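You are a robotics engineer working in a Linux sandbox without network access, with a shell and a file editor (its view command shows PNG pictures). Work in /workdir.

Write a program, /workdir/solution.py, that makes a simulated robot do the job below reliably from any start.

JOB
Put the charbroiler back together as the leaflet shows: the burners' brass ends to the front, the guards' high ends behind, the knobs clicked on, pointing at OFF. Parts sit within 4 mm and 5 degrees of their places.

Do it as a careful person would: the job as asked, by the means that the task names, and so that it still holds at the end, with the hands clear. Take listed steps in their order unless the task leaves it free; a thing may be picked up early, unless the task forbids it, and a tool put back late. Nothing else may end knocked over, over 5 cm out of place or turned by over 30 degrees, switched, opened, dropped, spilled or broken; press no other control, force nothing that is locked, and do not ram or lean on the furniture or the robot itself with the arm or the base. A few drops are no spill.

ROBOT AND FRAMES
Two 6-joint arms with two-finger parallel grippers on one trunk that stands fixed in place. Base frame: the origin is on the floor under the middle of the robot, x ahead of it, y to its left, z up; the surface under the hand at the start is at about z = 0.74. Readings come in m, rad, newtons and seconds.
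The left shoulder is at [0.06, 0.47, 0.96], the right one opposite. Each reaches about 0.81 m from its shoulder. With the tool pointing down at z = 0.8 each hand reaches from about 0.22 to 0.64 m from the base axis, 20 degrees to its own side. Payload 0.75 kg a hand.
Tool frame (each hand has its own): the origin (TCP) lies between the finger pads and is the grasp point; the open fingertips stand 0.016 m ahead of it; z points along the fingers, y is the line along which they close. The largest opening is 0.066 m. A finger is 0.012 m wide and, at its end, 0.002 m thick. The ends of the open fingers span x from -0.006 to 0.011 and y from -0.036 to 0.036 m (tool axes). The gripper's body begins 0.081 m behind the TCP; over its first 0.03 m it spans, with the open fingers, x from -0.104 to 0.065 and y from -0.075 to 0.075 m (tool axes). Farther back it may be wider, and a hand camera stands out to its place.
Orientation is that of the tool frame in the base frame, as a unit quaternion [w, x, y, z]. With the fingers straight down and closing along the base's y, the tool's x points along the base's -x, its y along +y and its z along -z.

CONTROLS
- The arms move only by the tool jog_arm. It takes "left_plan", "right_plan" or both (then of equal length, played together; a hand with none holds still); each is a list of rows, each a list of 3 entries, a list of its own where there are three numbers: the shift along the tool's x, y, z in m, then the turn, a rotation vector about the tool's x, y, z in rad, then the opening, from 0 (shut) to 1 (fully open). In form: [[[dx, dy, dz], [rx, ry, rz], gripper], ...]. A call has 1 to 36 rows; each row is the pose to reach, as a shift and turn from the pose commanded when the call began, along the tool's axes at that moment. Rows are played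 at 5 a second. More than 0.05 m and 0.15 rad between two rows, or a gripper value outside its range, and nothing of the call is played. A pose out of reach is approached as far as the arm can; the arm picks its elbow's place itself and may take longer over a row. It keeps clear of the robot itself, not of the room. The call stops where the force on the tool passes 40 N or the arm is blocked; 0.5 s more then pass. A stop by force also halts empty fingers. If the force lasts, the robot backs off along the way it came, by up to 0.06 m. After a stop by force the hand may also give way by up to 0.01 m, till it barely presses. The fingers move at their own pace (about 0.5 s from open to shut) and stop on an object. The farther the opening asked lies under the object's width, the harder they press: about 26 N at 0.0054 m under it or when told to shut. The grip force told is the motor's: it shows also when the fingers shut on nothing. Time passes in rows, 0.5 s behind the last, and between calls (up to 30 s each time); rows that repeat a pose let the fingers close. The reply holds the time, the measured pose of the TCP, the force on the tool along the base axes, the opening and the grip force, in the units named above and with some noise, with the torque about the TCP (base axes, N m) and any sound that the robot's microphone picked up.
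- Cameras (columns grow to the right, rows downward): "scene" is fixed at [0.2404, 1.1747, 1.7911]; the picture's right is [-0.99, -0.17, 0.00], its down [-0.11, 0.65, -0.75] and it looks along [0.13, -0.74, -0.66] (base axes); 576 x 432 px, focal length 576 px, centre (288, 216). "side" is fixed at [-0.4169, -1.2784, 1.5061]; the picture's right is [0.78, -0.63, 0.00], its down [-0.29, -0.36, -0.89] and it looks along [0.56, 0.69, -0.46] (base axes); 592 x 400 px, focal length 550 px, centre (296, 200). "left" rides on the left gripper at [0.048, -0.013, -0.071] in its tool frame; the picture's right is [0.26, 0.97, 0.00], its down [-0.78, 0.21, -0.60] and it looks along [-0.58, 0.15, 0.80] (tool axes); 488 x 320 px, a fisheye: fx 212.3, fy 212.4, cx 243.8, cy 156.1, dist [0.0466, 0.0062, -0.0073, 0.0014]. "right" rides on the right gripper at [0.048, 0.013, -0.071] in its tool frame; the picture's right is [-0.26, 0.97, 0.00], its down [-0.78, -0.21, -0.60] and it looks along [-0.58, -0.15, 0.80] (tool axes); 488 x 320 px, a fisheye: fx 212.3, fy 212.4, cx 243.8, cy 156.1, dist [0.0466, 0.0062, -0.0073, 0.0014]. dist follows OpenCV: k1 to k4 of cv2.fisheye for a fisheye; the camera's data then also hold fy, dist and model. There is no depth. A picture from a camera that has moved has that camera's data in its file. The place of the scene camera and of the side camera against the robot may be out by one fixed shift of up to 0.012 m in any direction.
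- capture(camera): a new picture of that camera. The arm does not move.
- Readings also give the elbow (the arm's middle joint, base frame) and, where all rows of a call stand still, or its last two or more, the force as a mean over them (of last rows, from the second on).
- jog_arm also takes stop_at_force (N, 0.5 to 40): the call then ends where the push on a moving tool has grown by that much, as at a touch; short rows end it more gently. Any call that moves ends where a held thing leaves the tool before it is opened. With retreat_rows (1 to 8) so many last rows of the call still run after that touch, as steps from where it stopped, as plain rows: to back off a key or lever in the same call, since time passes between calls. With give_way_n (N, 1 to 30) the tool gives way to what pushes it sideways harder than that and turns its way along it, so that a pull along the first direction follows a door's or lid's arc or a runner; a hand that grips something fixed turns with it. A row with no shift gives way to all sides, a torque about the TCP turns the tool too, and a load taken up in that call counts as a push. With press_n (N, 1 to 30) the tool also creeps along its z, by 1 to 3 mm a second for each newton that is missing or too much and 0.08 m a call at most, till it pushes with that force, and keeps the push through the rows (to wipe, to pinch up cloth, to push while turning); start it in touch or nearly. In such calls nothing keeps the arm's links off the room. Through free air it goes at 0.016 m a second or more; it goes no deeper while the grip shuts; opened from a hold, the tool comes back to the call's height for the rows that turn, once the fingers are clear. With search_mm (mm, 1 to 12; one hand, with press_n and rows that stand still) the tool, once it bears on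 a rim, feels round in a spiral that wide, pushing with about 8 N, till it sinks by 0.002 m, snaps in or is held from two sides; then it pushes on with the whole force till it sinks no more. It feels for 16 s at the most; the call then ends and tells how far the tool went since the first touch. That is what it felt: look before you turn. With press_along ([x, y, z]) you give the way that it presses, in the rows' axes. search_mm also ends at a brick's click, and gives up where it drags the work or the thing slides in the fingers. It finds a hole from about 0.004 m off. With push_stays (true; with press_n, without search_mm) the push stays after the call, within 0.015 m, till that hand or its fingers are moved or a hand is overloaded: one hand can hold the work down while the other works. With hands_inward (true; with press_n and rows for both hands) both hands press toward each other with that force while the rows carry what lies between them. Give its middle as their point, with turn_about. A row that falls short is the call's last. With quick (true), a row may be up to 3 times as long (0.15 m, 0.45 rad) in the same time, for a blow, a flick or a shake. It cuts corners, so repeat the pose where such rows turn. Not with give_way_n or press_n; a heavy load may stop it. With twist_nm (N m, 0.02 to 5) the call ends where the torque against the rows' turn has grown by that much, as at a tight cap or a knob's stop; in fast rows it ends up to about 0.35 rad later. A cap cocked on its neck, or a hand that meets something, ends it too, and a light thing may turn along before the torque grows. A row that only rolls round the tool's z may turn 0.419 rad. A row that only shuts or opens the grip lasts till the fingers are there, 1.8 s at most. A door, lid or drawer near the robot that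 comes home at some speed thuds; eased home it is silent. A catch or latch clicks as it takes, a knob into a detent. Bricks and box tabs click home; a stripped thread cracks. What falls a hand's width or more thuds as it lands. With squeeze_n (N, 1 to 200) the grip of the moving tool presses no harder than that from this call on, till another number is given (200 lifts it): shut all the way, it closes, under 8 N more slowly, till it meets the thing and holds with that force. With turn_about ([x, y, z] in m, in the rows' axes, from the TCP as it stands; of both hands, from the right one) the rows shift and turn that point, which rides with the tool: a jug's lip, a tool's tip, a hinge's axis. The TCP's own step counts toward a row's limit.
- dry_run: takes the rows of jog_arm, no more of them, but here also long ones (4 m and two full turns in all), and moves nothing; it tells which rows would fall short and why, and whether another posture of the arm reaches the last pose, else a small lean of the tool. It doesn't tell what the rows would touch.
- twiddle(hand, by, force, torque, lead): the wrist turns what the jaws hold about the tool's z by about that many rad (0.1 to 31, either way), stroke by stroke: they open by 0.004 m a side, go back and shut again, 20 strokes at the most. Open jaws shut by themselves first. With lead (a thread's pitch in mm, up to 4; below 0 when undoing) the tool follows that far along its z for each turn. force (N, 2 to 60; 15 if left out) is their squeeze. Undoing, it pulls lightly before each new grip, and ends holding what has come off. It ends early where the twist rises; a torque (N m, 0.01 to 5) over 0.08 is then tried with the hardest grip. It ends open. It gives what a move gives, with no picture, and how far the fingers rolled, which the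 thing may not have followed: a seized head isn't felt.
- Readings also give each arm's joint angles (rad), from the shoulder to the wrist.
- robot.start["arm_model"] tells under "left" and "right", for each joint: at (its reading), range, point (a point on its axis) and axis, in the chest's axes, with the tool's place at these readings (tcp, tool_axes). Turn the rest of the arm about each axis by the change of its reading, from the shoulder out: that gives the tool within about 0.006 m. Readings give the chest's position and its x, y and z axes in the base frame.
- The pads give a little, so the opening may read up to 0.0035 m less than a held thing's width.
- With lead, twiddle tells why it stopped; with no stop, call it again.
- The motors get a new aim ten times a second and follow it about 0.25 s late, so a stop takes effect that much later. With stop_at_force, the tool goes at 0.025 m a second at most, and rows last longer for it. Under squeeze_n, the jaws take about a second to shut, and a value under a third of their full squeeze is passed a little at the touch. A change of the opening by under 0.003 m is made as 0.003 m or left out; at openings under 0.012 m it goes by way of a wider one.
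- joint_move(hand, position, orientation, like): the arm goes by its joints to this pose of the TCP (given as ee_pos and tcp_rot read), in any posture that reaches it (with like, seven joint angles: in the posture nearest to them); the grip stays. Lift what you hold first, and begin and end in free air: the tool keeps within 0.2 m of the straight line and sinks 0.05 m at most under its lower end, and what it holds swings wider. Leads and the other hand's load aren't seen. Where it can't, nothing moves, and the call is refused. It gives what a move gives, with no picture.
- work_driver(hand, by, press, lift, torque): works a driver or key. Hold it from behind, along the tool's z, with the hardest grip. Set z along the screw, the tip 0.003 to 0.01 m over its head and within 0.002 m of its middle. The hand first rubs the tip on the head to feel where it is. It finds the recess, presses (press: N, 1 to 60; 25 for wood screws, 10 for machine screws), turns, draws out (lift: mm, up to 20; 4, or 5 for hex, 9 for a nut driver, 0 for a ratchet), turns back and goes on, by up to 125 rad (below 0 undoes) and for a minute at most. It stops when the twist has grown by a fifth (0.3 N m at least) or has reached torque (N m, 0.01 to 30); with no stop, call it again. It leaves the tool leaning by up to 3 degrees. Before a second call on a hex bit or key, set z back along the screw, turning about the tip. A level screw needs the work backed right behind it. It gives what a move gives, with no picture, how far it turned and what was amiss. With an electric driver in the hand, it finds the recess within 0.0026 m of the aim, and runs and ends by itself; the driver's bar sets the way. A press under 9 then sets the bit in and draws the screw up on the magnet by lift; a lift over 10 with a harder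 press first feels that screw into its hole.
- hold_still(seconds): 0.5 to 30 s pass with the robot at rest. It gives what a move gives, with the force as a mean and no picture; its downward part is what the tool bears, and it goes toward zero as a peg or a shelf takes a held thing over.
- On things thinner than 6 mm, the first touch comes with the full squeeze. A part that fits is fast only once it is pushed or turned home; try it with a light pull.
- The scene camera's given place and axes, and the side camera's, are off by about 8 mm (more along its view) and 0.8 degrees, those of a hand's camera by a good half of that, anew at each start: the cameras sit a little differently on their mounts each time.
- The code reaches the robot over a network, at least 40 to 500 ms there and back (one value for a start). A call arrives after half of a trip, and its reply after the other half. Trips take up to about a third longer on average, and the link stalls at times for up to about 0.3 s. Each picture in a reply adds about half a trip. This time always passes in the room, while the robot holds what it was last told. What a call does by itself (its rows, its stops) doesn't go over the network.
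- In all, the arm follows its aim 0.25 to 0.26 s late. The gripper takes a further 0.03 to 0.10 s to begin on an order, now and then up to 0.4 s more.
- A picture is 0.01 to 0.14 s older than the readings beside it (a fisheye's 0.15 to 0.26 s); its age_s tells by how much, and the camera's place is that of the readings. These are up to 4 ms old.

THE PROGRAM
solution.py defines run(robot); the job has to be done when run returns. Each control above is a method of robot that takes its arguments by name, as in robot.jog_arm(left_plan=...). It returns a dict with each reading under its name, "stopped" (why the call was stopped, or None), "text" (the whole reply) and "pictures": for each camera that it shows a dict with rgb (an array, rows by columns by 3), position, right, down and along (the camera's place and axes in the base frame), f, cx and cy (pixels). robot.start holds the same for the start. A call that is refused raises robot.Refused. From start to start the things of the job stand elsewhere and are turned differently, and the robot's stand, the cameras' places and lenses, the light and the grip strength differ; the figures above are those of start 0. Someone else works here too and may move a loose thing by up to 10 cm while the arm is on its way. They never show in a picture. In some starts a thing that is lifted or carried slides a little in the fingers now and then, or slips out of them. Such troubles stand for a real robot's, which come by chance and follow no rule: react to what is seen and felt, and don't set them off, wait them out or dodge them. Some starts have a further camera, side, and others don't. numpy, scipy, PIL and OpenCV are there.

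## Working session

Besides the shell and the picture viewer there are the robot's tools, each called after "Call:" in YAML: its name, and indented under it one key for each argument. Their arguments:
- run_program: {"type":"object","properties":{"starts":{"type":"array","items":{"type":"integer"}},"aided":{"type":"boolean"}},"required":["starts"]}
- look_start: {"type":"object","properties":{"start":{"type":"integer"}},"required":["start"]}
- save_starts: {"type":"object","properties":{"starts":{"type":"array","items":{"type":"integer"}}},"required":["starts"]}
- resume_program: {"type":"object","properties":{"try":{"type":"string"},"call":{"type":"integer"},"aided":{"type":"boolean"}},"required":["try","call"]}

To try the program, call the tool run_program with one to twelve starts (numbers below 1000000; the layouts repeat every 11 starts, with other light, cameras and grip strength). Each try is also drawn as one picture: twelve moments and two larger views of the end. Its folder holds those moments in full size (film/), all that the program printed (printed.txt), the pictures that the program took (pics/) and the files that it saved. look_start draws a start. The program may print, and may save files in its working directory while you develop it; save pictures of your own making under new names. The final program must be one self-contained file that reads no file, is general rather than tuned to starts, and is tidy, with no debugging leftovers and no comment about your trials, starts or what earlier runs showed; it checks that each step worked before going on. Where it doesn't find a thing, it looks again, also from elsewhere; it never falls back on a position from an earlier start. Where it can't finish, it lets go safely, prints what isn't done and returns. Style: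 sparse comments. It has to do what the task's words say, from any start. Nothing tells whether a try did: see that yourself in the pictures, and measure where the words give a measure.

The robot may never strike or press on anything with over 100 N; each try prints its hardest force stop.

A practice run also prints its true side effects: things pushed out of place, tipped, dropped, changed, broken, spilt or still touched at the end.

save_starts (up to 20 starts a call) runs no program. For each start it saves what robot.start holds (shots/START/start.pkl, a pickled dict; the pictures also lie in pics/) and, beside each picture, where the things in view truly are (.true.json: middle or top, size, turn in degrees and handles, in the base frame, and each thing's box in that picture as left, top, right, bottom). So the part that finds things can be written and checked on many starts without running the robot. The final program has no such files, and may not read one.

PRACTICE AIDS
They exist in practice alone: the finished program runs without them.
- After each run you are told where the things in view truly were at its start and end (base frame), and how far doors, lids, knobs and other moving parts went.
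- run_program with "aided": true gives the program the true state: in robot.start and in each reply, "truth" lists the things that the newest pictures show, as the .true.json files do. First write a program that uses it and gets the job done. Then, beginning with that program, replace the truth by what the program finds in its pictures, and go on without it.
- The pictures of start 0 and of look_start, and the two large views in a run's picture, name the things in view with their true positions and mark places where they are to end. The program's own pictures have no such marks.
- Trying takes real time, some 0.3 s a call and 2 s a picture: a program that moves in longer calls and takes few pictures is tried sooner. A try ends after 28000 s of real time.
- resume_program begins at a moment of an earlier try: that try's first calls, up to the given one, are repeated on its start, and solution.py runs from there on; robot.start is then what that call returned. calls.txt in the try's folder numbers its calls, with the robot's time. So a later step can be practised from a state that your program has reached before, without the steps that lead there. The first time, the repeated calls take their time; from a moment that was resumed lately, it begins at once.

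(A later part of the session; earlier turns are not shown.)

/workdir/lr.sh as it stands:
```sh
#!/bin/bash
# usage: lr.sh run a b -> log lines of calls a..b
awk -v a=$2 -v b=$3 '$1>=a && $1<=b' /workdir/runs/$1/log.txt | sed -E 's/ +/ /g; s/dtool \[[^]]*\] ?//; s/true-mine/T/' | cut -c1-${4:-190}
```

```bash
cd /workdir && cat src/h_job.py
```

```text
# ---------------------------------------------------------------- the job

# Hand poses as x, y (to the hand's own side), z, yaw and forward lean.
PARK = (0.26, 0.50, 1.08, 0, 0)
SURVEY = ((0.33, 0.14, 1.06, -50, 0), (0.44, 0.10, 1.08, 0, 10), (0.30, 0.20, 1.06, -20, -10),
          (0.36, 0.36, 1.08, -95, 5), (0.56, 0.34, 1.08, 0, 15), (0.42, 0.38, 1.08, 0, 0),
          (0.28, 0.40, 1.08, 0, -15), (0.30, 0.62, 1.08, 0, -5), (0.48, 0.62, 1.08, 0, 10), (0.60, 0.46, 1.08, 0, 15))
FARTHER = ((0.66, 0.50, 1.03, -20, 25), (0.67, 0.36, 1.05, 0, 30), (0.62, 0.22, 1.07, 10, 30),
           (0.45, 0.45, 1.0, 60, 0), (0.36, 0.55, 1.0, -60, 0), (0.30, 0.28, 1.02, 40, -10))
# Yaws, leans and distances from which a guard or a trough shows how high it lies.
ASPECTS = {GUARD: ((-90, -75, -60), (43, 33), (0.35, 0.41)), TROUGH: ((0, -20, 20), (33, 23), (0.2, 0.25))}


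def posture(arm, x, y, z, yaw, lean):
    return arm.joints(frame((x, y * arm.side, z), rz(yaw * arm.side * DEG) @ ry(-lean * DEG) @ DOWN))


class Job:
    def __init__(self, robot):
        self.bench = Bench(robot)

    def holder(self):
        return next((arm for arm in self.bench.arms if arm.part), None)

    def other(self, arm):
        return self.bench.arms[arm is self.bench.arms[0]]

    def loose(self, kind):
        return [part for part in self.bench.parts if part.kind is kind and part.seat is None]

    def free_seats(self, kind):
        """The seats to fill next: from the sides to the middle, which leaves the hand most room."""
        free = [k for k in range(len(kind.seats)) if all(p.seat != k for p in self.bench.parts if p.kind is kind)]
        return [k for k in free if kind is KNOB or k // 2 == free[0] // 2]

    def first_step(self, part, *options):
        """How the first workable plan begins. Each option gives the seats to aim for and the slack in mm."""
        plans = (Plan(self.bench, part, seats, slack * MM) for seats, slack in options)
        return next((plan.steps[0] for plan in plans if plan.steps), None)

    # getting about

    def travel(self, arm, q):
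        arm.anchor()
        if q[1] < arm.q[1] - 0.03:
            arm.heave()
        arm.move(find_route(self.bench, arm, q))

    def park(self, arm):
        if norm(arm.q - posture(arm, *PARK)) > 0.3:
            self.travel(arm, posture(arm, *PARK))

    def go(self, arm, q):
        self.park(self.other(arm))
        self.travel(arm, q)

    # finding things

    def survey(self):
        bench, albums = self.bench, {}
        for arm in bench.arms:
            arm.anchor()
            arm.move([posture(arm, *PARK)])
        guesses = bench.guess_body()[:5]
        for arm in bench.arms:
            shots = albums[arm] = []
            for place in SURVEY:
                arm.move([posture(arm, *place)])
                shots.append((arm.q, bench.capture(arm.hand)))
            arm.move([posture(arm, *PARK)])
            bench.find_mount(arm, [pic for _, pic in shots[:4]])
            for _, pic in shots:
                bench.hide_fingers(pic, arm)
            if not any(bench.adopt(arm, shots, body) for body in guesses):
                raise Halted('the charbroiler was not found')
            guesses = [bench.body]
        bench.recentre()
        views = [view for album in albums.items() for view in bench.views_of(*album)]
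        bench.search_table(views)
        if any(map(bench.missing, KINDS)):
            bench.search_table(views + self.tour(self.stops(FARTHER)))
        bench.set_bounds()

    def stops(self, places):
        return [(arm, posture(arm, *place)) for arm in self.bench.arms for place in places]

    def tour(self, stops):
        views = []
        for arm, q in stops:
            if arm.grip < 1:
                arm.set_fingers(FULL_OPENING)
            if self.attempt(self.go, arm, q):
                views.append(self.bench.look(arm))
        return views

    def look_for(self, lost):
        """Finds a lost part again: from close by and the nearest stops, then from everywhere."""
        bench, near, kind = self.bench, lost.pose[:3, 3], lost.kind
        arm = min(bench.arms, key=lambda arm: norm(arm.tool()[:3, 3] - near))
        lost.pose, stops = bench.fallen(lost), self.stops(SURVEY + FARTHER)
        views = [] if lost.pose[2, 3] < TABLE + 0.02 else self.tour((arm, q) for q in viewpoints(bench, arm, lost)[:2])
        bench.parts.remove(lost)
        known = list(bench.parts)
        order = np.argsort([norm(carry(arm.tool(q), np.array([-0.1, 0, 0.28])) - near) for arm, q in stops])
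        for numbers, needed in ((order[:5], 0.45), (order[5:], 0.38)):
            if bench.missing(kind):
                views += self.tour(stops[k] for k in sorted(numbers))
                bench.search_near(views, lost, needed)
        if bench.missing(kind):
            bench.search_table(views, 0.38)
        if bench.missing(kind) and lost.pose[2, 3] > TABLE + 0.02:
            raise Stuck(f'a {kind.name} may lie unseen on the charbroiler')
        for part in bench.parts:
            if part not in known and part.kind is kind:
                part.fresh, part.spoilt = True, lost.spoilt

    def inspect(self, part, arm):
        """A look at the part below the hand. A guard shows only its edge from there."""
        if part.kind is GUARD:
            self.go(arm, viewpoints(self.bench, arm, part)[0])
        return self.bench.look(arm)

    def confirm(self, part, arm):
        """Looks at a part before touching it; False if it lies so differently that the plan must change.
        One close look cannot tell how far a long part has been moved, so such a part is searched for anew."""
        planned, kind, variants = part.pose, part.kind, [np.eye(4)]
        suspect = part.level and not part.fresh
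        if kind is KNOB and part.level:
            variants = [frame(R=rz(a * DEG)) for a in range(0, 360, 45)]
        elif suspect:
            variants += [frame((x * MM, 0, 0)) for x in both_ways((25, 50, 75, 100))]
        doubt = spread((10, 10, 1), (0.5, 0.5, 20 if kind is KNOB else 4)) if part.level else spread(1.5, 1)
        here = arm.q
        found = self.bench.measure(part, arm, self.inspect(part, arm), doubt, variants, bias=1.5 if kind is KNOB else 5)
        moved = np.abs(kind.misfit(part.pose, planned)).max() > 8 * MM
        if not found or moved and suspect and kind is not KNOB:
            raise Lost(part, 'is not where it was seen')
        if kind is GUARD and not moved:
            self.go(arm, here)
        return not moved

    # taking

    def fetch(self, kind):
        """Takes the handiest loose part, or draws one closer."""
        bench = self.bench
        bench.set_bounds()
        awkward = {part: min(strain(arm.joints(part.pose @ kind.grasps)).min() for arm in bench.arms)
                   for part in self.loose(kind)}
        parts = sorted(awkward, key=lambda part: (part.on_table(), awkward[part]))
        if not parts[0].on_table():
            parts = parts[:1]
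        for limit, slack, berth in ((1.5 if kind in (GRATE, RADIANT) else 6, 0, 13), (np.inf, 0, 3), (np.inf, 3, -3)):
            for part in parts:
                direct = awkward[part] <= limit or part.balks or kind is KNOB or not part.on_table()
                stance = direct and self.first_step(part, (self.free_seats(kind), slack))
                if stance:
                    return self.carry_out(self.take, part, stance)
                rake = part.on_table() and kind is not KNOB and Rake(bench, part, berth * MM)
                if rake and rake.tools:
                    return self.rake(part, rake)
        raise Stuck(f'no {kind.name} can be taken')

    def take(self, part, stance):
        bench, arm, kind = self.bench, stance.arm, part.kind
        relative = inv(part.pose) @ stance.pose @ stance.grasp
        goal = lambda height: shifted(part.pose @ relative, height * way_out(part.pose @ relative))
        arm.set_fingers(stance.opening)
        self.go(arm, arm.joints(shifted(goal(0), stance.hover * UP)))
        if not self.confirm(part, arm):
            return
        above = kind.shape.high[2] - carry(relative, FINGERTIP)[2] + 9 * MM
        arm.creep(goal(above))
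        if not bench.measure(part, arm, bench.look(arm), spread((2, 2, 1), (0.5, 0.5, 6 if kind is KNOB else 1))):
            raise Lost(part, 'is not where it was seen')
        arm.creep(goal(above - 5 * MM), upright=0.5, tolerance=MM)
        arm.creep(goal(0), tolerance=1.2 * MM, touching=True)
        if arm.tool()[2, 3] - goal(0)[2, 3] > 4 * MM:
            raise Halted(f'the fingers did not get down beside a {kind.name}')
        arm.set_fingers(0)
        if abs(arm.opening - stance.width) > 5.5 * MM or arm.opening < MM:
            arm.set_fingers(stance.opening)
            raise Halted(f'the fingers missed a {kind.name}')
        gripped, lift = goal(0), [goal(12 * MM), shifted(goal(0), stance.hover * UP)]
        part.rested, part.home, part.fresh = part.pose, part.pose if part.on_table() else part.home, False
        miss = untwist(inv(arm.tool()) @ gripped) * (1, 0, 1, 0, 1, 0)
        arm.hold(part, twist(miss) @ inv(stance.grasp), stance.width)
        for tool in lift:
            arm.creep(tool)
        bench.look(arm)
        sunk = max(arm.slip()[2], 0)
        if arm.load_support < 0.25 or sunk > 4 * MM or kind in (BURNER, GRATE) and differs(arm.held, arm.taken, 10, 8):
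            arm.creep(shifted(gripped, sunk * UP), touching=True)
            self.let_go(arm, stance, part.rested)
            raise Lost(part, 'does not hang right in the fingers')

    def rake(self, part, rake):
        bench, arm, planned = self.bench, rake.arm, part.pose
        arm.set_fingers(rake.opening)
        self.go(arm, arm.joints(shifted(rake.tools[0], 45 * MM * UP)))
        if not self.confirm(part, arm):
            return
        places, tools = (part.pose @ inv(planned) @ np.array(poses) for poses in (rake.places, rake.tools))
        above = part.pose[2, 3] + part.kind.shape.high[2] - carry(tools[0], FINGERTIP)[2] + 9 * MM
        arm.creep(shifted(tools[0], max(above, 14 * MM) * UP), upright=0.5, tolerance=2 * MM)
        arm.creep(tools[0], tolerance=2 * MM if rake.gripping else np.inf, touching=True)
        if rake.gripping:
            arm.set_fingers(0)
        last = tools[-1] if self.attempt(arm.move, arm.joints(tools[1:]), SLOW, True) else arm.tool()
        arm.set_fingers(rake.opening)
        part.pose = places[norm((tools - last)[:, :3, 3], axis=1).argmin()]
        arm.rise(55 * MM, last)
        back = untwist(inv(part.pose) @ places[0])
        lags = [twist(share * back) @ frame(R=rz(a * DEG)) for share in np.arange(6) / 5 for a in (0, -20, 20)]
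        if not bench.measure(part, arm, bench.look(arm), spread((12, 10, 1), (0.5, 0.5, 7)), lags, 0.47):
            raise Lost(part, 'did not follow the fingers')
        part.balks += norm((part.pose - planned)[:3, 3]) < 0.3 * norm((places[-1] - places[0])[:3, 3])

    # putting

    @staticmethod
    def lead(stance, pose, **options):
        stance.arm.creep(stance.eased(pose) @ inv(stance.arm.held), pose[:3, 3], touching=True, **options)

    def line_up(self, stance, pose, tolerance):
        arm, part = stance.arm, stance.arm.part
        for _ in range(4):
            arm.creep(stance.eased(pose) @ inv(arm.held), pose[:3, 3], 0.4, tolerance)
            self.bench.look(arm)
            if arm.wrenched():
                raise Halted(f'a {part.kind.name} met something on its way')
            if differs(stance.eased(pose), pose, 1, 8):
                raise Halted(f'a {part.kind.name} has swung in the fingers')
            if np.abs(part.kind.misfit(part.pose, stance.eased(pose)) * (1, 1, 0.4)).max() < 1.2 * tolerance:
                break

    def watch(self, arm):
        """Has the other hand look from the side at how the load hangs."""
        bench, other = self.bench, self.other(arm)
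        q = side_views(bench, other, arm.part, *ASPECTS[GUARD])[0]
        if norm(q - other.q) > 0.3:
            other.set_fingers(FULL_OPENING)
            self.travel(other, q)
        bench.measure_across(arm, bench.look(other))

    def square_up(self, stance, seat):
        """Leads a guard, its front a little low, against the back plate, which sets it level and shows where it lies."""
        arm, at = stance.arm, lambda back: seat @ frame((back * MM, 0, 35 * MM), ry(-2 * DEG))
        self.line_up(stance, at(-7), 1.5 * MM)
        for pose in map(at, (8, 13, 18)):
            self.lead(stance, pose)
            if (inv(pose) @ arm.part.pose)[0, 3] < -3 * MM:
                break
        lying, pads = inv(seat) @ arm.part.pose, frame((inv(seat) @ arm.tool() @ PADS)[:3, 3])
        lying = pads @ frame(R=ry(np.arcsin(lying[2, 0]))) @ inv(pads) @ lying
        lying[0, 3] = 1.5 * MM
        arm.hold(arm.part, inv(arm.tool()) @ seat @ lying, arm.width)

    def hang(self, stance):
        """Sets the raised leg of a tilted guard on its wall, and slides it across until it drops astride."""
        axes = stance.spot.pose[:3, :3] * (1, np.sign(stance.pose[2, 1]), 1)
        at = lambda *offset: shifted(stance.pose, axes @ offset * MM)
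        self.square_up(stance, at(0, -3, 0))
        self.lead(stance, at(2, -4, 20))
        self.line_up(stance, at(0, -4, 17), MM)
        for pose in (at(0.5, -4, 8), at(0.5, 4, 8), at(1, 2, -1)):
            self.lead(stance, pose)
        self.bench.look(stance.arm)
        self.watch(stance.arm)
        if GUARD.misfit(stance.arm.part.pose, stance.pose)[:, 2].max() > 7 * MM:
            raise Halted('a guard caught on its wall')

    def passes(self, stance, gate, at):
        """Whether the load gets below a gate at the given depth. Where it catches, it is rubbed sideways."""
        arm, part = stance.arm, stance.arm.part

        def caught():
            self.bench.look(arm)
            return part.kind.misfit(part.pose, stance.pose)[:, 2].max() > gate - 3.5 * MM or arm.wrenched()

        def sunk(aside):
            droop = abs(stance.eased(at(aside))[2, 0]) * part.kind.shape.high[0]
            return shifted(at(aside), -np.clip(droop, 0, max(gate - 9 * MM, 0)) * UP)

        self.lead(stance, sunk(0))
        if gate < 4 * MM or not caught():
            return True
        off = (part.kind.ends(part.pose) - part.kind.ends(at(0))) @ stance.spot.pose[:3, :3]
        toward, relief = -np.sign(off[off[:, 2].argmax(), 1]), max((part.pose - sunk(0))[2, 3] - 2.5 * MM, 0)
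        for aside in (6 * toward, -5 * toward):
            self.lead(stance, shifted(sunk(aside), relief * UP))
            if part.pose[2, 3] < sunk(0)[2, 3] + relief + MM:
                break
        self.lead(stance, sunk(0))
        return not caught()

    def tuck(self, stance, gate):
        """Lowers one end past its guide first and slides it to the wall, so that the other end clears its own.
        Pushing on the wall drives the soft arm sideways, which the aim allows for. Gives the shift that centres the load."""
        arm, seat, kind = stance.arm, stance.spot.pose, stance.arm.part.kind
        inward = 3.5 * np.sign(kind.berths[stance.spot.seat][1])
        at = lambda back, aside, up, pitch: (
            seat @ frame(np.array([way * back, aside + inward, up]) * MM + gate * UP, ry(way * pitch * DEG)) @ inv(seat) @ stance.pose)
        way, tilt = 1, 2.5 * arm.can_lift(arm.q)
        for push in (4, 5.5, 7):
            self.line_up(stance, at(-4, 0, 9, tilt), 1.5 * MM)
            lying = arm.part.pose[:3, 0]
            if way * lying[2] * (lying @ seat[:3, 0]) > 1.5 * DEG:
                way = -way
                self.lead(stance, at(-4, 0, 9, tilt))
            self.lead(stance, at(-4, 0, -5, tilt))
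            self.lead(stance, at(push, 0.8 * (push - 1.5) * way * arm.side, -5, tilt))
            back = np.clip(way * (inv(seat) @ arm.part.pose)[0, 3] / MM + 0.5, push - 4.5, push - 1.5)
            self.lead(stance, at(back, 0, -5, tilt), upright=0.4, tolerance=1.5 * MM)
            if self.passes(stance, gate, lambda aside: at(back, aside, -9.5, 0)):
                return np.clip((inv(seat) @ arm.part.pose)[0, 3] - way * 1.5 * MM, -3 * MM, 3 * MM) * seat[:3, 0]
        raise Halted(f'a {kind.name} keeps catching at an end')

    def thread(self, stance, gate):
        """Lowers the load between two cheeks."""
        arm, kind, held, along = stance.arm, stance.arm.part.kind, stance.arm.held, 0
        at = lambda height, aside: shifted(stance.approach(kind, height), stance.spot.pose[:3, 1] * aside * MM + stance.pose[:3, 0] * along)
        for _ in range(3):
            self.line_up(stance, at(gate + 4 * MM, 0), 0.8 * MM)
            if self.passes(stance, gate, lambda aside: at(max(gate - 9 * MM, -MM), aside)):
                return
            if differs(arm.held, held, 8, 10):
                break
            misfit = kind.misfit(arm.part.pose, stance.pose)
            along += np.clip(0.3 * (misfit[0, 2] - misfit[1, 2]), -2 * MM, 2 * MM) * (kind is TROUGH)
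        raise Halted(f'a {kind.name} keeps catching at a side')

    def lower(self, stance):
        """Lowers the load through each guide of its seat."""
        kind = stance.arm.part.kind
        raised = carry(stance.pose, kind.shape.corners)[:, 2].min() - stance.spot.pose[2, 3]
        for k, gate in enumerate(kind.gates - raised):
            if k == 0 and kind is not TROUGH:
                stance.pose = shifted(stance.pose, self.tuck(stance, gate))
            elif gate > MM:
                self.thread(stance, gate)
            else:
                return self.line_up(stance, stance.pose, 0.8 * MM)
        if kind is GRATE:
            self.lead(stance, shifted(stance.pose, 3 * MM * UP), upright=0.4, tolerance=0.8 * MM)
        self.lead(stance, stance.pose)

    def insert(self, stance, wanted):
        """Brings the load to its seat. If it is held up when already between the guides, it may settle by itself."""
        arm, part = stance.arm, stance.arm.part
        try:
            (self.hang if part.kind is GUARD else self.lower)(stance)
        except Lost:
            raise
        except Halted:
            self.bench.look(arm)
            if (np.abs(part.kind.misfit(part.pose, wanted)) > (5 * MM, 4 * MM, min(part.kind.gates[0] - 5 * MM, 24 * MM))).any():
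                raise

    def press_on(self, stance):
        """Sets a knob on its stem and pushes until it snaps home."""
        arm, seat = stance.arm, stance.pose
        for search in (3, 5, 5):
            self.line_up(stance, shifted(seat, (KNOB.gates[0] + 3 * MM) * UP), 0.7 * MM)
            for force in (21, 28):
                reply = arm.send([arm.command] * 4, press_n=force, press_along=(-arm.tool()[2, :3]).tolist(), search_mm=search)
                self.bench.look(arm)
                if 'snap' in reply['text'].partition('heard')[2]:
                    return
                if arm.part.pose[2, 3] > seat[2, 3] + 5 * MM:
                    break
        raise Halted('a knob does not snap onto its stem')

    def put(self, part, stance):
        bench, arm, seat, kind = self.bench, stance.arm, stance.spot.seat, part.kind
        self.go(arm, arm.joints(stance.approach(kind, stance.hover) @ inv(arm.held)))
        bench.look(arm)
        if kind is GUARD and seat is not None:
            self.watch(arm)
        if differs(arm.held, inv(stance.grasp), 4, 4):
            return
        stance.find_leeway(bench)
        wanted = min((stance.spot.pose @ turn for turn in kind.turns), key=lambda T: norm(T - stance.pose))
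        if seat is None:
            self.line_up(stance, shifted(stance.pose, 9 * MM * UP), 2 * MM)
            self.lead(stance, stance.pose, tolerance=1.5 * MM)
        elif kind is KNOB:
            self.press_on(stance)
        else:
            self.insert(stance, wanted)
        self.let_go(arm, stance, wanted)
        part.level = seat is None
        if seat is None:
            if not bench.measure(part, arm, self.inspect(part, arm), spread((4, 4, 1), (0.5, 0.5, 4))):
                raise Lost(part, 'is not where it was set down')
        elif self.sits(part, arm):
            part.seat = seat

    @staticmethod
    def let_go(arm, stance, pose):
        arm.part.pose, arm.part.rested, tool = pose, pose, arm.tool()
        arm.hold(None)
        arm.set_fingers(stance.opening)
        arm.rise(25 * MM, tool)
        arm.rise(max(stance.hover, 45 * MM), tool)

    def sits(self, part, arm):
        """Whether a part that has been let go over its seat lies in it. A guard or trough is either home or far above it."""
        bench, kind, wanted = self.bench, part.kind, part.pose
        if kind in ASPECTS:
            arm = self.other(arm) if kind is GUARD else arm
            arm.set_fingers(FULL_OPENING)
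            postures, limit = side_views(bench, arm, part, *ASPECTS[kind]), 7
        else:
            postures, limit = viewpoints(bench, arm, part), 3.5
        for q in postures[:2]:
            self.go(arm, q)
            part.pose = wanted
            if bench.measure(part, arm, bench.look(arm), spread((2, 2.5, 1.5), (4, 1, 1.2)), kind.perches()):
                if np.abs(kind.misfit(part.pose, wanted)).max() < limit * MM and not differs(part.pose, wanted, limit, 1.3 * limit):
                    part.pose = levelled(part.pose, wanted[2, 3])
                    return True
        return False

    # the whole

    def recover(self, trouble):
        """Gets the hands back into free air, and finds a lost part again."""
        bench = self.bench
        for arm in bench.arms:
            if isinstance(trouble, Lost) and arm.part is trouble.part:
                arm.hold(None)
            if arm.tool()[2, 3] < 1.0:
                self.attempt(arm.rise, 45 * MM)
        if isinstance(trouble, Lost):
            self.look_for(trouble.part)

    def carry_out(self, step, part, stance):
        """A grasp with which a step fails is shunned for such steps in later plans."""
        try:
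            step(part, stance)
        except Halted:
            part.spoilt.append((stance.arm, stance.grasp, None if step == self.take else stance.spot.seat is not None))
            part.fresh = False
            raise

    def advance(self, kind):
        holder = self.holder()
        if holder:
            part, seats = holder.part, self.free_seats(kind)
            stance = self.first_step(part, (seats, 0), ([], 0), (seats, 3), ([], 5))
            if stance:
                return self.carry_out(self.put, part, stance)
            self.set_down(holder)
            if not self.bench.measure(part, holder, self.bench.look(holder), spread((4, 4, 6), (10, 3, 3)), least=0.4):
                raise Lost(part, 'is not where it was set down')
        elif self.loose(kind):
            self.fetch(kind)
        else:
            self.bench.search_table(self.tour(self.stops(SURVEY + FARTHER)), 0.38)
            if not self.loose(kind):
                raise Stuck(f'a {kind.name} is missing')

    def install(self, kind):
        """Seats all parts of a kind; False if too much goes wrong."""
        setbacks, trouble = 0, None
        for _ in range(20 + 10 * len(kind.seats)):
            try:
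                if trouble:
                    pending, trouble = trouble, None
                    self.recover(pending)
                self.advance(kind)
            except Halted as error:
                print(error)
                setbacks, trouble = setbacks + 1, error
            if not self.free_seats(kind) or setbacks > 9 or isinstance(trouble, Stuck):
                break
        return not self.free_seats(kind)

    def set_down(self, arm):
        """Lowers the load straight down until it bears, and lets go."""
        part = arm.part
        self.attempt(arm.creep, shifted(self.bench.fallen(part), -MM * UP) @ inv(arm.held))
        part.level = False
        arm.hold(None)
        arm.set_fingers(arm.opening + 8 * MM)
        arm.rise(60 * MM)

    def free_hand(self, arm):
        stance = arm.part and self.first_step(arm.part, ([], 0), ([], 5))
        if stance:
            self.attempt(self.put, arm.part, stance)
        if arm.part:
            self.set_down(arm)

    @staticmethod
    def attempt(step, *arguments):
        try:
            step(*arguments)
        except Halted as error:
            print(error)
            return False
        return True

    def run(self):
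        if self.attempt(self.survey):
            all(map(self.install, KINDS))
            for arm in self.bench.arms:
                self.attempt(self.free_hand, arm)
            for arm in self.bench.arms:
                self.attempt(self.park, arm)
        left = [f'{kind.name}s' for kind in KINDS if self.free_seats(kind)]
        print('not done: ' + ', '.join(left) if left else 'all parts are in place')


def run(robot):
    Job(robot).run()
```

```bash
cd /workdir && cat src/f_bench.py; cat t61.py; cat dev/resume.py
```

```text
# ---------------------------------------------------------------- what is known of the bench

class Part:
    def __init__(self, kind, pose, level=True):
        self.kind, self.pose, self.level = kind, pose, level
        self.home = pose if self.on_table() else None
        self.rested, self.seat, self.spoilt, self.balks, self.fresh = pose, None, [], 0, False

    def on_table(self):
        return self.level and self.pose[2, 3] < TABLE + 0.01

    def needs(self):
        """The share of its edges that a picture must show. Bare steel shows few."""
        steel = self.kind in (GUARD, TROUGH)
        return 0.29 if not self.level or steel and self.fresh else 0.35 if steel else 0.39

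    def points(self):
        return carry(self.pose, self.kind.points)


class View:
    def __init__(self, pic, arm):
        self.pic, self.camera, self.cov = pic, arm.camera(), arm.camera_cov()


def levelled(T, z):
    return flat(T[0, 3], T[1, 3], yaw_of(T), z)


def differs(a, b, shift, turn):
    d = untwist(inv(a) @ b)
    return norm(d[:3]) > shift * MM or norm(d[3:]) > turn * DEG


def stand_gap(P):
    out = np.abs(P) - STAND
    return (norm(np.maximum(out, 0), axis=1) + np.minimum(out.max(1), 0)).min()


class Bench:
    SLIPS = [(0, 0), (1, -3), (1, 3)], [(0, swing) for swing in both_ways((8, 13, 19))] + [(-5, 0), (5, 0), (10, 0)]

    def __init__(self, robot):
        self.robot = robot
        self.arms = [Arm(robot, hand) for hand in HANDS]
        self.body, self.parts = None, []
        self.far, self.wide, self.proven = dict.fromkeys(SIDES, 0.75), 0.85, []

    def solids(self, skip=None):
        return [(BODY, self.body)] + [(part.kind.shape, part.pose) for part in self.parts if part is not skip]

    def gap(self, P, skip=None, reach=30 * MM):
        """Least distance of points from the body and the parts, up to reach."""
        least, low, high = reach, P.min(0), P.max(0)
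        for shape, pose in self.solids(skip):
            corners = carry(pose, shape.corners)
            if (corners.min(0) < high + least).all() and (corners.max(0) > low - least).all():
                Q = carry(inv(pose), P)
                Q = Q[((Q > shape.low - abs(least)) & (Q < shape.high + abs(least))).all(1)]
                if len(Q):
                    least = min(least, shape.distance(Q).min())
        return least

    def bounds(self, P, floor=TABLE):
        """Least distance of points from the table, the robot's stand and what stands behind the parts."""
        height, across = P[:, 2] - floor, carry(inv(self.body), P)[:, 1]
        far = np.select([across > OUTER, across < -OUTER], [self.far[1], self.far[-1]], 1.0)
        behind = 0.87 * (far + 0.014 + 0.55 * height - P[:, 0])
        return min(height.min(), behind.min(), (self.wide - np.abs(P[:, 1])).min(), stand_gap(P))

    def set_bounds(self):
        """The hands stay over the part of the table that the parts have shown to be free."""
        self.proven += [part.points() for part in self.parts if part.on_table()]
        P = np.vstack(self.proven + [carry(self.body, BODY.corners) - (0.05, 0, 0)])
        self.far = {s: P[s * (P[:, 1] - self.body[1, 3]) > 0, 0].max() for s in SIDES}
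        self.wide = max(0.8, np.abs(P[:, 1]).max() + 0.02)

    def fallen(self, part):
        """Where a part would come to bear if it went straight down."""
        P, drop = part.points(), 0
        while min(self.gap(P - drop * UP, part), P[:, 2].min() - drop - TABLE) > 3 * MM:
            drop += 2 * MM
        return shifted(part.pose, -(drop + 2 * MM) * UP)

    def room(self, arm, q, opening, part=None, held=None, reach=25 * MM, floor=TABLE):
        """Clearance of the hand, its load and the forearm from all but the given part."""
        tool, fingers = arm.tool(q), np.vstack(fingers_at(opening))
        groups = [(carry(tool, fingers), 0), (carry(tool, PALM_POINTS), 3 * MM), (arm.forearm(q), 50 * MM)]
        if held is not None:
            groups.append((carry(tool @ held, part.kind.points), 0))
        # The robot guards its stand by the pose that it is told, not by the true one.
        least = min(reach, stand_gap(carry(chain(q)[0], np.vstack([fingers, PALM_POINTS])) + arm.shoulder) - 20 * MM)
        for P, padding in groups:
            least = min(least, self.bounds(P, floor) - padding)
            if least > 0:
                least = self.gap(P, part, least + padding) - padding
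        return least

    # single pictures

    def capture(self, camera):
        return Picture(self.robot.capture(camera=camera)['pictures'][camera])

    def fit(self, view, shape, pose, cov, skip=None, **options):
        into = inv(view.camera)
        A = adjoint(inv(into @ pose))
        others = [(s, into @ T) for s, T in self.solids(skip) if s is not shape or shape is not BODY]
        return Fit(view.pic, shape, into @ pose, cov + A @ view.cov @ A.T, others, **options)

    def sight(self, arm, fit, pose, freedom=np.zeros((6, 6))):
        """Calibrates an arm from a thing whose pose is known but for some freedom."""
        A = adjoint(inv(fit.pose))
        info = fit.info @ np.linalg.inv(np.eye(6) + freedom @ fit.info)
        arm.calibrate(pose @ inv(fit.pose), A.T @ info @ A)

    def hide_fingers(self, pic, arm):
        for P in fingers_at(arm.opening):
            pic.hide(carry(inv(arm.mount), P), 3)

    def look(self, arm):
        pic = self.capture(arm.hand)
        self.hide_fingers(pic, arm)
        if arm.part:
            self.measure_load(arm, pic)
        fit = self.fit(View(pic, arm), BODY, self.body, np.zeros((6, 6)), tries=1500, runs=1)
        if fit.count > 80 and fit.support > 0.33:
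            self.sight(arm, fit, self.body)
            if arm.part:
                arm.part.pose = arm.tool() @ arm.held
        return View(pic, arm)

    def measure_load(self, arm, pic):
        """Finds how the part lies in the fingers, between which it can sink and swing, and a burner roll.
        The first look settles where along its length it is held. A guard is seen edge on, which shows none of this."""
        part, edge_on, rolling = arm.part, arm.part.kind is GUARD, arm.part.kind is BURNER
        last, A = arm.slip() * (0, rolling, 1, rolling, 1, 0), adjoint(inv(arm.held) @ arm.pivot)
        first = arm.held is arm.taken
        along, roll = 2.2 if first and part.kind is TROUGH else 0.8, 2 if rolling else 0.6
        loose = A @ spread((along, 0.4, 2), (roll, 3, 0.3)) @ A.T
        firm = A @ (spread(0.2, 0.12) if edge_on else spread((along, 0.4, 0.8), (roll, 0.8, 0.3))) @ A.T
        others = [(shape, inv(arm.camera()) @ T) for shape, T in self.solids(part)]
        fits = []
        for changes in [[(0, 0)]] if edge_on else self.SLIPS:
            for sink, swing in changes:
                held = arm.slipped(last + (0, 0, sink * MM, 0, swing * DEG, 0))
                fits.append(Fit(pic, part.kind.shape, inv(arm.mount) @ held, loose if fits else firm, others, tries=1500, runs=1))
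                fits[-1].merit -= np.hypot(sink, swing) / 4 + 2.5 * (len(fits) > 1)
            fit = max(fits, key=lambda f: f.merit)
            if fit.support > max(0.85 * arm.load_support, 0.3):
                break
        arm.load_support = fit.support
        if fit.support > 0.25:
            arm.held = arm.mount @ fit.pose
            arm.taken = arm.slipped(arm.slip() * (first, 0, 0, 0, 0, 0))
            part.pose = arm.tool() @ arm.held

    def measure_across(self, arm, view):
        """Finds how a part has slipped in one hand, from a picture that the other hand takes from the side."""
        part, A = arm.part, adjoint(inv(arm.held) @ arm.pivot)
        for P in (*fingers_at(arm.opening), PALM_POINTS):
            view.pic.hide(carry(inv(view.camera) @ arm.tool(), P), 2)
        fit = self.fit(view, part.kind.shape, part.pose, A @ spread((5, 0.6, 7), (0.5, 5, 0.3)) @ A.T, part, tries=6000, runs=4)
        if fit.support > 0.4 and fit.count > 60:
            arm.held = inv(arm.tool()) @ view.camera @ fit.pose
            arm.held = arm.taken = arm.slipped(arm.slip() * (1, 0, 1, 0, 1, 0))
            part.pose = arm.tool() @ arm.held

    def measure(self, part, arm, view, doubt, variants=(np.eye(4),), least=0.0, bias=1.5):
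        """Finds a resting part near where it is thought to be; False if it is not there."""
        fits = [self.fit(view, part.kind.shape, part.pose @ T, doubt, part) for T in variants]
        fits[0].merit += bias
        fit = max(fits, key=lambda f: f.merit)
        if fit.support < max(least, part.needs()) or fit.count < 40:
            return False
        if part.level:
            height = part.pose[2, 3]
            self.sight(arm, fit, levelled(view.camera @ fit.pose, height), spread((100, 100, 0.7), (0.3, 0.3, 50)))
            part.pose = levelled(arm.camera() @ fit.pose, height)
        else:
            part.pose = view.camera @ fit.pose
        return True

    # the first survey

    def guess_body(self):
        """Poses of the body as the fixed cameras show it, likeliest first."""
        found = []
        for camera in ('scene', 'side'):
            if camera in self.robot.start['pictures']:
                pic = self.capture(camera)
                overhead = Overhead([(pic, pic.pose)], (0.1, 0.95), (-0.55, 0.55), 3 * MM)
                for _, T in overhead.find(BODY, np.arange(-12, 13, 3) * DEG, 8):
                    fit = Fit(pic, BODY, inv(pic.pose) @ T, spread((7, 7, 15), (1, 1, 2.5)), tries=2000, runs=1)
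                    found.append((fit.support, levelled(pic.pose @ fit.pose, TABLE)))
        return [T for _, T in sorted(found, key=lambda f: -f[0])]

    def find_mount(self, arm, pics):
        """The camera's place on the hand, from the outline of the open fingers."""
        A, nominal = adjoint(arm.mount), inv(arm.mount)
        fits = [Fit(pic, OPEN_FINGERS, nominal, A @ spread((3, 3, 5.5), 0.35) @ A.T, backlit=True) for pic in pics]
        arm.mount = inv(max(fits, key=lambda f: f.support).pose)

    def agreement(self, arm, shots):
        """Calibrates an arm anew from pictures of the body, and tells how well they then agree with it."""
        arm.forget()
        fits = []
        for arm.q, pic in shots:
            known = bool(arm.sights)
            fits.append(self.fit(View(pic, arm), BODY, self.body, np.zeros((6, 6)), tries=4000 if known else 20000, runs=3))
            if fits[-1].count > (100 if known else 400) and fits[-1].support > 0.37:
                self.sight(arm, fits[-1], self.body)
            arm.local = np.zeros(6)
        return np.average([f.support for f in fits], weights=[(f.count + 1) ** 0.5 for f in fits]) * (len(arm.sights) >= 3)

    def adopt(self, arm, shots, body):
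        """Calibrates an arm from its first pictures; False if they do not show the body at the given pose.
        The first picture can lead it astray, so several are tried as the first."""
        self.body, now = body, arm.q
        orders = [shots[k:4] + shots[:k] + shots[4:] for k in range(4)]
        score = self.agreement(arm, max(orders, key=lambda order: self.agreement(arm, order)))
        arm.q = now
        return score > 0.4

    def recentre(self):
        """The fixed cameras place the body only roughly. Shifts it so that the shoulders stand where they should."""
        shift = np.r_[-np.mean([arm.errors[:2] for arm in self.arms], 0), 0]
        self.body = shifted(self.body, shift)
        for arm in self.arms:
            arm.errors[:3] += shift
            arm.sights = [(q, shifted(camera, shift), weight) for q, camera, weight in arm.sights]

    def views_of(self, arm, shots):
        now, views = arm.q, []
        for arm.q, pic in shots:
            views.append(View(pic, arm))
        arm.q = now
        return views

    @staticmethod
    def best_views(points, views, count):
        def seen(view):
            uv = view.pic.project(carry(inv(view.camera), points))
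            shown = view.pic.shows(uv)
            return shown.mean() ** 2 * np.ptp(uv, axis=0).max() if shown.mean() > 0.4 else 0

        return [view for view in sorted(views, key=seen)[-count:] if seen(view)]

    def support(self, part, views, doubt):
        """How well pictures show a part at about its pose, and the pose that they show."""
        fits = [(view, self.fit(view, part.kind.shape, part.pose, doubt, part, tries=600, runs=1))
                for view in self.best_views(part.points(), views, 4)]
        fits = [(view, fit) for view, fit in fits if fit.count]
        if not fits:
            return 0, part.pose
        moves = np.median([untwist(inv(part.pose) @ view.camera @ fit.pose) for view, fit in fits], axis=0)
        return np.mean([fit.support for _, fit in fits]), part.pose @ twist(moves)

    def missing(self, kind):
        return len(kind.seats) - sum(part.kind is kind for part in self.parts)

    def search_table(self, views, needed=0.48, x=(0.12, 0.92), y=(-0.92, 0.88)):
        """Adds the parts that are not accounted for, as far as pictures show them on the table."""
        views = [copy.deepcopy(view) for view in views]
        for view in views:
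            for P in BODY_BLOCKS:
                view.pic.hide(carry(inv(view.camera) @ self.body, P), 2)
        overhead = Overhead([(view.pic, view.camera) for view in views], x, y, 2.5 * MM)
        overhead.keep_to_table()
        table = overhead.open
        for kind, least in ((BURNER, 1.0), (GRATE, 0.6), (RADIANT, 0.55), (KNOB, 0.65), (TROUGH, 0.35), (GUARD, 0.35)):
            if not self.missing(kind):
                continue
            overhead.open = table.copy()
            for part in self.parts:
                overhead.blank(part.points())
            rated, doubt = [], spread((8, 3, 0.5), (0.3, 0.3, 25 if kind is KNOB else 2))
            for score, T in overhead.find(kind.shape, kind.yaws, 2 * self.missing(kind) + 4):
                support, T = self.support(Part(kind, T), views, doubt) if score > least else (0, T)
                if support > needed:
                    rated.append((support + score / 2, Part(kind, levelled(T, TABLE))))
            for _, part in sorted(rated, key=lambda r: -r[0]):
                P = part.points()
                if self.missing(kind) and BODY.distance(carry(inv(self.body), P)).min() > -2 * MM and stand_gap(P) > -12 * MM:
                    self.admit(part, views)

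    def admit(self, part, views):
        """Adds a part on the table unless another lies there; one that the pictures no longer show has been pushed away."""
        outline = lambda p: cv2.convexHull((p.points()[:, :2] / MM).astype(np.float32))
        share = lambda a, b: cv2.intersectConvexConvex(a, b)[0] / min(cv2.contourArea(a), cv2.contourArea(b))
        rivals = [other for other in self.parts if other.on_table() and share(outline(part), outline(other)) > 0.06]
        if all(self.support(other, views, spread(0.5, 0.2))[0] < 0.42 for other in rivals):
            self.parts = [other for other in self.parts if other not in rivals] + [part]

    def search_near(self, views, lost, needed):
        """Adds a lost part if pictures show it near its last place: on the table, or lying on other things."""
        kind, near = lost.kind, lost.pose[:3, 3]
        window = near[0] + (-0.28, 0.28), near[1] + (-0.28, 0.28)
        twins, rated = [part for part in self.parts if part.kind is kind], []
        if lost.rested[2, 3] > TABLE + 5 * MM:
            rated.append(self.support(Part(kind, lost.rested), views, spread((3, 2, 0.7), (0.4, 0.4, 1.5))))
        seats = [self.body @ seat for seat in kind.seats]
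        hunches = [lost.rested, lost.pose] + [seat for seat in seats if norm((seat[:3, 3] - near)[:2]) < 0.04]
        for view in self.best_views(near + skin(-90, 90, -90, 90, 0, 0, 30), views, 3):
            overhead = Overhead([(view.pic, view.camera)], *window, 2.5 * MM)
            for twin in twins:
                overhead.blank(carry(twin.pose, kind.points * (1, 0.6, 1)))
            finds = [T for base in (12, 50, 80, 110, 140) for _, T in overhead.find(kind.shape, kind.yaws, 4, TABLE + base * MM)]
            finds = [T for T in finds if norm((T[:3, 3] - near)[:2]) < 0.15 and -14 * MM < self.gap(carry(T, kind.points)) < 20 * MM]
            rated += [self.try_pose(kind, T, view, views) for T in finds + hunches if T[2, 3] > TABLE + 5 * MM]
        support, pose = max(rated, key=lambda r: r[0], default=(0, None))
        if support < 0.62:
            self.search_table(views, max(needed, support - 0.1), *window)
        if support > needed and self.missing(kind):
            flat_places = [levelled(pose, TABLE + height * MM) for height in (0, LEDGE)]
            self.parts.append(next((Part(kind, T) for T in flat_places if not differs(pose, T, 4, 3)), Part(kind, pose, False)))

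    def try_pose(self, kind, guess, view, views):
        """How well pictures show a part resting near a pose, perhaps tilted, and the pose that they show."""
        doubt = spread((10, 5, 10), (4, 3, 25 if kind is KNOB else 2.5))
        fits = (self.fit(view, kind.shape, guess @ frame(R=ry(a * DEG)), doubt, tries=1500, runs=1) for a in (0, -7, 7))
        fit = max(fits, key=lambda f: f.merit)
        part = Part(kind, view.camera @ fit.pose, level=False)
        support, part.pose = self.support(part, views, spread(1.5, 0.8))
        likely = fit.count > (40 if kind is KNOB else 120) and self.rests(part)
        return likely * (support - abs(part.pose[2, 1]) / 4), part.pose

    def rests(self, part):
        """Whether a part could lie as it is said to: touching something, but not in the place of another thing."""
        P = part.points()
        shared = [np.mean(shape.distance(carry(inv(pose), P)) < 3 * MM) for shape, pose in self.solids()]
        return abs(min(self.gap(P), P[:, 2].min() - TABLE)) < 5 * MM and max(shared) < 0.3
# replay a search for a lost part: t61.py RUN N_TROUBLE N_LAST
exec(open('t19.py').read().split("if __name__=='__main__':")[0])
np.set_printoptions(precision=1,suppress=True,linewidth=200)
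KN={'tube burner':'burner','flame radiant':'radiant','cast iron grate':'grate','splash guard':'guard','grease trough':'trough','gas knob':'knob'}
def setup(run,n,last):
    B,S=restore(run,'trouble',0,n); lost=B.parts[S['lost']]
    for a in B.arms: a.hold(None)
    if 'rested' in S: lost.rested=S['rested'][S['lost']]
    D=[d for d in pickle.load(open('runs/%s/dump.pkl'%run,'rb')) if n<d['n']<=last]; views=[]
    for d in D:
        v=View.__new__(View); v.pic,v.camera,v.cov=Picture(d['raw']),d['camera'],d['cov']; v.n=d['n']
        for P in fingers_at(d['opening']): v.pic.hide(carry(inv(d['mount']),P),3)
        views.append(v)
    tr={}
    for d in D:
        for t in d['truth'] or []:
            if KN.get(t['name'])==lost.kind.name: tr[tuple(np.round(t['centre'],2))]=(carry(inv(d['W']),np.array(t['centre'])),t['yaw'])
    known=[carry(p.pose,(p.kind.shape.low+p.kind.shape.high)/2) for p in B.parts if p is not lost and p.kind is lost.kind]
    tr=[t for t in tr.values() if all(norm(t[0]-k)>.012 for k in known)]
    lost.pose=B.fallen(lost); B.parts.remove(lost)
    return B,lost,views,tr
def mid(kind,T): return carry(T,(kind.shape.low+kind.shape.high)/2)
if __name__=='__main__':
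    B,lost,views,tr=setup(sys.argv[1],int(sys.argv[2]),int(sys.argv[3])); print('true',[(t[0]/MM,t[1]) for t in tr],'lost',mid(lost.kind,lost.pose)/MM,yaw_of(lost.pose)/DEG)
    R=[]; o=Bench.try_pose
    def tp(b,kind,guess,view,views):
        s,T=o(b,kind,guess,view,views); p=Part(kind,T,False)
        R.append((s,view.n,mid(kind,guess)/MM,yaw_of(guess)/DEG,mid(kind,T)/MM,np.r_[yaw_of(T),T[2,0],T[2,1]]/DEG,b.rests(p),b.support(p,views,spread(1.5,.8))[0])); return s,T
    Bench.try_pose=tp
    os_=Bench.support; TS=[]
    def st(b,*a,**k):
        def sup(b,part,views,doubt):
            r=os_(b,part,views,doubt); TS.append((round(r[0],2),part.kind.name,(r[1][:2,3]/MM).round())); return r
        Bench.support=sup; ost(b,*a,**k); Bench.support=os_
    ost=Bench.search_table; Bench.search_table=st
    n=len(B.parts); t=time.time(); B.search_near(views,lost,float(os.environ.get('NEED',.45))); print('%.0fs'%(time.time()-t),[(mid(p.kind,p.pose)/MM,p.level) for p in B.parts[n:]])
    for r in sorted(R,key=lambda r:-r[-1])[:8]: print('%.2f'%r[0],*r[1:3],'%.0f ->'%r[3],*r[4:7],'%.2f'%r[7])
    print('table',sorted(TS,key=lambda r:-r[0])[:4])


def main(robot):
    global JOB, W
    def when(run, n): return float([l.split()[1] for l in open('/workdir/runs/%s/calls.txt' % run) if l.split()[0] == str(n)][0])
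    run, n = min(RESUME, key=lambda r: abs(when(*r) - robot.start['time_s']))
    D = pickle.load(open('/workdir/runs/%s/snaps.pkl' % run, 'rb')); ALL = pickle.load(open('/workdir/runs/%s/dump.pkl' % run, 'rb'))
    S = [s for s in D['snaps'] if s['n'] == n and s['why'] in ('advance', 'trouble')][0]; W = D['W']
    robot.start = dict(robot.start, pictures={h: next(d['raw'] for d in ALL if d['hand'] == h) for h in HANDS})
    job = JOB = Job(robot); B = job.bench; B.body, B.far, B.wide = S['body'], S['far'], S['wide']
    for name, T, seat, level, home in S['parts']:
        p = Part(next(k for k in KINDS if k.name == name), T); p.seat, p.level, p.home = seat, level, home; B.parts.append(p)
    for a, d, l, more in zip(B.arms, S['arms'], S['loads'], S.get('more', [None] * 2)):
        a.__dict__.update(d); a.part = None if l is None else B.parts[l]
        if more: a.play.__dict__.update(more[0]); a.sights = more[1]
        else: a.sights = [(x['q'], x['camera'], np.linalg.inv(2 * a.SCATTER)) for x in ALL if x['hand'] == a.hand and x['n'] <= n]
        a.play.weight = a.part.kind.weight if a.part else 0
    for p, rested in zip(B.parts, S.get('rested', [])): p.rested = rested
    del ALL
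    B.proven = [np.array([(B.far[s], s * (B.wide - .02), .75) for s in SIDES])]
    log('RESUME', run, n)
    if S.get('lost') is not None: job.attempt(job.recover, Lost(B.parts[S['lost']], 'lost'))
    for kind in [k for k in KINDS if job.free_seats(k)][:KINDS_MORE]:
        if not job.install(kind): break
```

```bash
cd /workdir && ./lr.sh 042_start75 74 88 200; echo ...; ./lr.sh 042_start75 154 175 200
```

```text
 74 look body n334 s0.73 
 74 search 0 found; missing {'burner': 1} []
 74 search near []
 74 search 0 found; missing {'burner': 1} []
 74 PLAN burner [244. 314. 740.] cost 11.0 8.1s seat 0 l p-8 r14 o0 w24 t0 z0 op3.5 h50 | l p-8 r14 o0 w24 t0 z0 op3.5 h50 | l p-21 r-26 o-0 w24 t0 z0 op2.5 h50 | l p-21 r-26 o-0 w24 t-8 z2 op7.0 h45
 78 look body n0 s0.00 
 78 measure burner True n204 s0.78 d [0.1 0.1 0. 0. 0. 0.2] T [-1.1 -0.7 0. ] yaw 0.1
 79 creep err [ 3.2 -1.8 -0.6] [-0.6 -1.4 -0.3]
 80 look body n0 s0.00 
 80 measure burner True n262 s0.71 d [ 0.1 0.1 0. 0. 0. -0. ] T [-1.2 -0.7 0. ] yaw 0.1
 82 creep err [-0. -0.2 0.2] [0.1 0.1 0.2]
 83 creep err [-0.1 0.4 0.8] [ 0.9 1.1 -0.1]
 84 fingers 0.0 -> 22.3 F33 moved [ 0.3 -0.3 0.1 -0. -0. 0. ]
 85 creep err [1.2 0.8 1.7] [0.4 0.7 0.3]
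 86 !! jog_arm stopped in row 1 (left hand): the held thing left the tool; the commanded pose is now the measured one left joints allow a turn about the tool's z of: [5.236, -0.698] / stops so far: 1,
 86 TROUBLE a burner slipped out of the fingers
 87 creep err [-0.3 0.8 -1.9] [ 0.2 0.4 -0.2]
...
 154 look body n335 s0.73 
 154 search 0 found; missing {'burner': 1} []
 154 search near []
 154 search 0 found; missing {'burner': 1} []
 154 PLAN burner [245. 314. 740.] cost 11.8 8.0s seat 0 l p-8 r-20 o-0 w24 t0 z0 op3.5 h50 | l p-8 r-20 o-0 w24 t0 z0 op3.5 h50 | r p-24 r-7 o-11 w24 t0 z0 op5.0 h50 | r p-24 r-7 o-11 w24 t0 z22 op2.5
 158 look body n267 s0.64 
 158 measure burner True n238 s0.74 d [ 0.4 -0.1 0. 0. 0. 0.3] T [-1.9 -0.8 0. ] yaw -0.2
 159 creep err [ 0.9 -1.6 0.9] [-0.4 -1.4 -0.2]
 160 look body n167 s0.67 
 160 measure burner True n246 s0.72 d [-0.4 -0.3 0. 0. 0. 0.1] T [-1.5 -0.5 0. ] yaw -0.3
 161 creep err [ 0.6 -0.3 0.7] [-0. -0.7 0. ]
 165 creep err [ 1.6 -0.8 0.8] [ 0.4 0.9 -0.3]
 166 fingers 0.0 -> 22.8 F33 moved [ 0.1 -0.3 0.1 0. -0. -0. ]
 167 creep err [-0.8 1.1 -1.7] [ 0.4 0.8 -0.5]
 168 creep err [0.9 0.1 1.4] [ 0.2 0.5 -0.2]
 169 look body n164 s0.69 | load s0.72/3 d[ 0.2 0.1 -0.2 -1.2 -0.1 0.2] T [-1.6 -0.2 0.7] yaw -0.3
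 169 PLAN burner [246. 315. 790.] cost 10.7 3.7s seat 0 l p-7 r-21 o-1 w24 t0 z0 op5.0 h50 | r p-24 r-7 o-11 w24 t0 z0 op5.0 h50 | r p-24 r-7 o-11 w24 t0 z22 op2.5 h24
 171 look body n552 s0.57 | load s0.72/3 d[ 0.1 0. 0. -0.1 0.1 -0. ] | x-0.6 y-2.4,-2.7 z59.6,57.2 T [-1.2 -1.3 0.1] yaw 0.1
 172 !! jog_arm stopped in row 5 (left hand): the held thing left the tool; the commanded pose is now the measured one left joints allow a turn about the tool's z of: [2.269, -3.665] / stops so far: 1
 172 TROUBLE a burner slipped out of the fingers
 173 creep err [0.5 0.3 0.5] [-0.7 -0.1 -0. ]
```

```bash
cd /workdir && cat t19.py | head -30; export OMP_NUM_THREADS=1; (NEED=.38 python3 t61.py 042_start75 172 248 > /tmp/a1.txt 2>&1 &) ; NEED=.38 python3 t61.py 042_start75 0 74; sleep 3; cat /tmp/a1.txt
```

```text
exec(open('t3.py').read().split("if __name__")[0])
def restore(run,why,k=0,n=None):
    D=pickle.load(open('runs/%s/snaps.pkl'%run,'rb')); S=[s for s in D['snaps'] if s['why']==why and (n is None or s['n']>=n)][k]
    r=Fake(); r.start=D['start']; B=Bench(r); B.body,B.far,B.wide=S['body'],S['far'],S['wide']
    for name,T,seat,level,home in S['parts']:
        p=Part(K[name],T); p.seat,p.level,p.home=seat,level,home; B.parts.append(p)
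    B.proven=[np.array([(B.far[s],s*(B.wide-.02),.75) for s in SIDES])]
    for a,d,l in zip(B.arms,S['arms'],S['loads']): a.__dict__.update(d); a.part=None if l is None else B.parts[l]; a.play.weight=a.part.kind.weight if a.part else 0
    return B,S
def parts_room(B,arm,q):
    tool,fingers=arm.tool(q),np.vstack(fingers_at(arm.opening))
    G=[carry(tool,fingers),carry(tool,PALM_POINTS),arm.forearm(q)]+([carry(tool@arm.held,arm.part.kind.points)] if arm.part else [])
    return np.array([[B.bounds(P),B.gap(P,arm.part,.1)] for P in G]).ravel()/MM
if __name__=='__main__':
    np.set_printoptions(precision=2,suppress=True,linewidth=200)
    B,S=restore(sys.argv[1],'route'); arm=B.arms[HANDS.index(S['hand'])]
    for q in (arm.q,S['goal']):
        tool=arm.tool(q)
        for height in np.arange(0,9)*30*MM:
            raised = shifted(tool, height * UP)
            wrist = raised[:3, 3] - HAND * raised[:3, 2] - arm.shoulder
            rung = arm.joints(shifted(raised, -unit(wrist) * max(norm(wrist) - 0.585, 0)))
            print(rung,arm.tool(rung)[:3,3],parts_room(B,arm,rung).round())
true [(array([522.7, -52.1, 815. ]), -98.0)] lost [523.  -54.  838.4] -2.0150964607327255
36s []
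0.00 4 [432.3  34.4 802. ] 96 -> [420.9  26.8 811.7] [93.6  2.1 -3.1] False 0.41
0.00 6 [409.8  29.4 862. ] 84 -> [401.1  28.1 837.5] [84.3 -9.5  3.1] False 0.40
0.32 14 [523.  -54.  838.4] -2 -> [510.9 -52.3 825.3] [ -7.   -9.3 -12. ] True 0.37
0.00 4 [519.9 -58.3 832. ] -16 -> [530.4 -52.1 808.2] [-9.8  8.6 -5.4] False 0.35
0.00 4 [424.8  29.4 832. ] 92 -> [418.4  26.4 817.2] [92.5 -2.  -2.1] False 0.33
0.00 4 [524.9 -58.3 802. ] -16 -> [530.4 -50.8 808. ] [-8.4  8.2 -4.6] False 0.33
0.26 6 [389.8 -13.1 892. ] 84 -> [386.6 -20.2 895.6] [87.1 -5.3 -4.1] True 0.28
0.23 4 [523.  -54.  838.4] -2 -> [524.6 -48.5 835.7] [-8.  -8.2 -7.3] True 0.27
table []
true [(array([367.6,  28.6, 812. ]), -180.0), (array([522.7, -52.1, 815. ]), -98.0)] lost [313.1  28.2 832.7] 90.10540072770011
19s []
0.00 181 [438.2  20.5 802. ] 96 -> [426.9  18.6 785.4] [96.   7.3 -1.5] False 0.49
0.00 181 [455.7  -4.5 764. ] 96 -> [441.1  -9.2 754.9] [91.4 -7.1 -3.1] False 0.44
0.29 181 [368.2  60.5 862. ] 96 -> [379.6  63.6 876.4] [94.   6.9 -4.8] True 0.32
0.00 181 [378.2  33.  832. ] 100 -> [377.9  33.3 835.8] [99.6 -3.9 -3.4] False 0.25
0.00 181 [375.7  58.  832. ] 100 -> [379.8  54.7 832.4] [96.4 -0.7  5.5] False 0.25
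0.00 177 [425.7  25.5 764. ] 108 -> [426.2  25.3 764.1] [108.1  -0.   -0. ] False 0.24
0.00 181 [383.2  30.5 802. ] 104 -> [380.5  34.2 805.9] [101.    0.3  -0.9] False 0.24
0.00 181 [370.7  43.  862. ] 104 -> [370.7  45.1 864.2] [101.3   7.    0.3] False 0.21
table []
```

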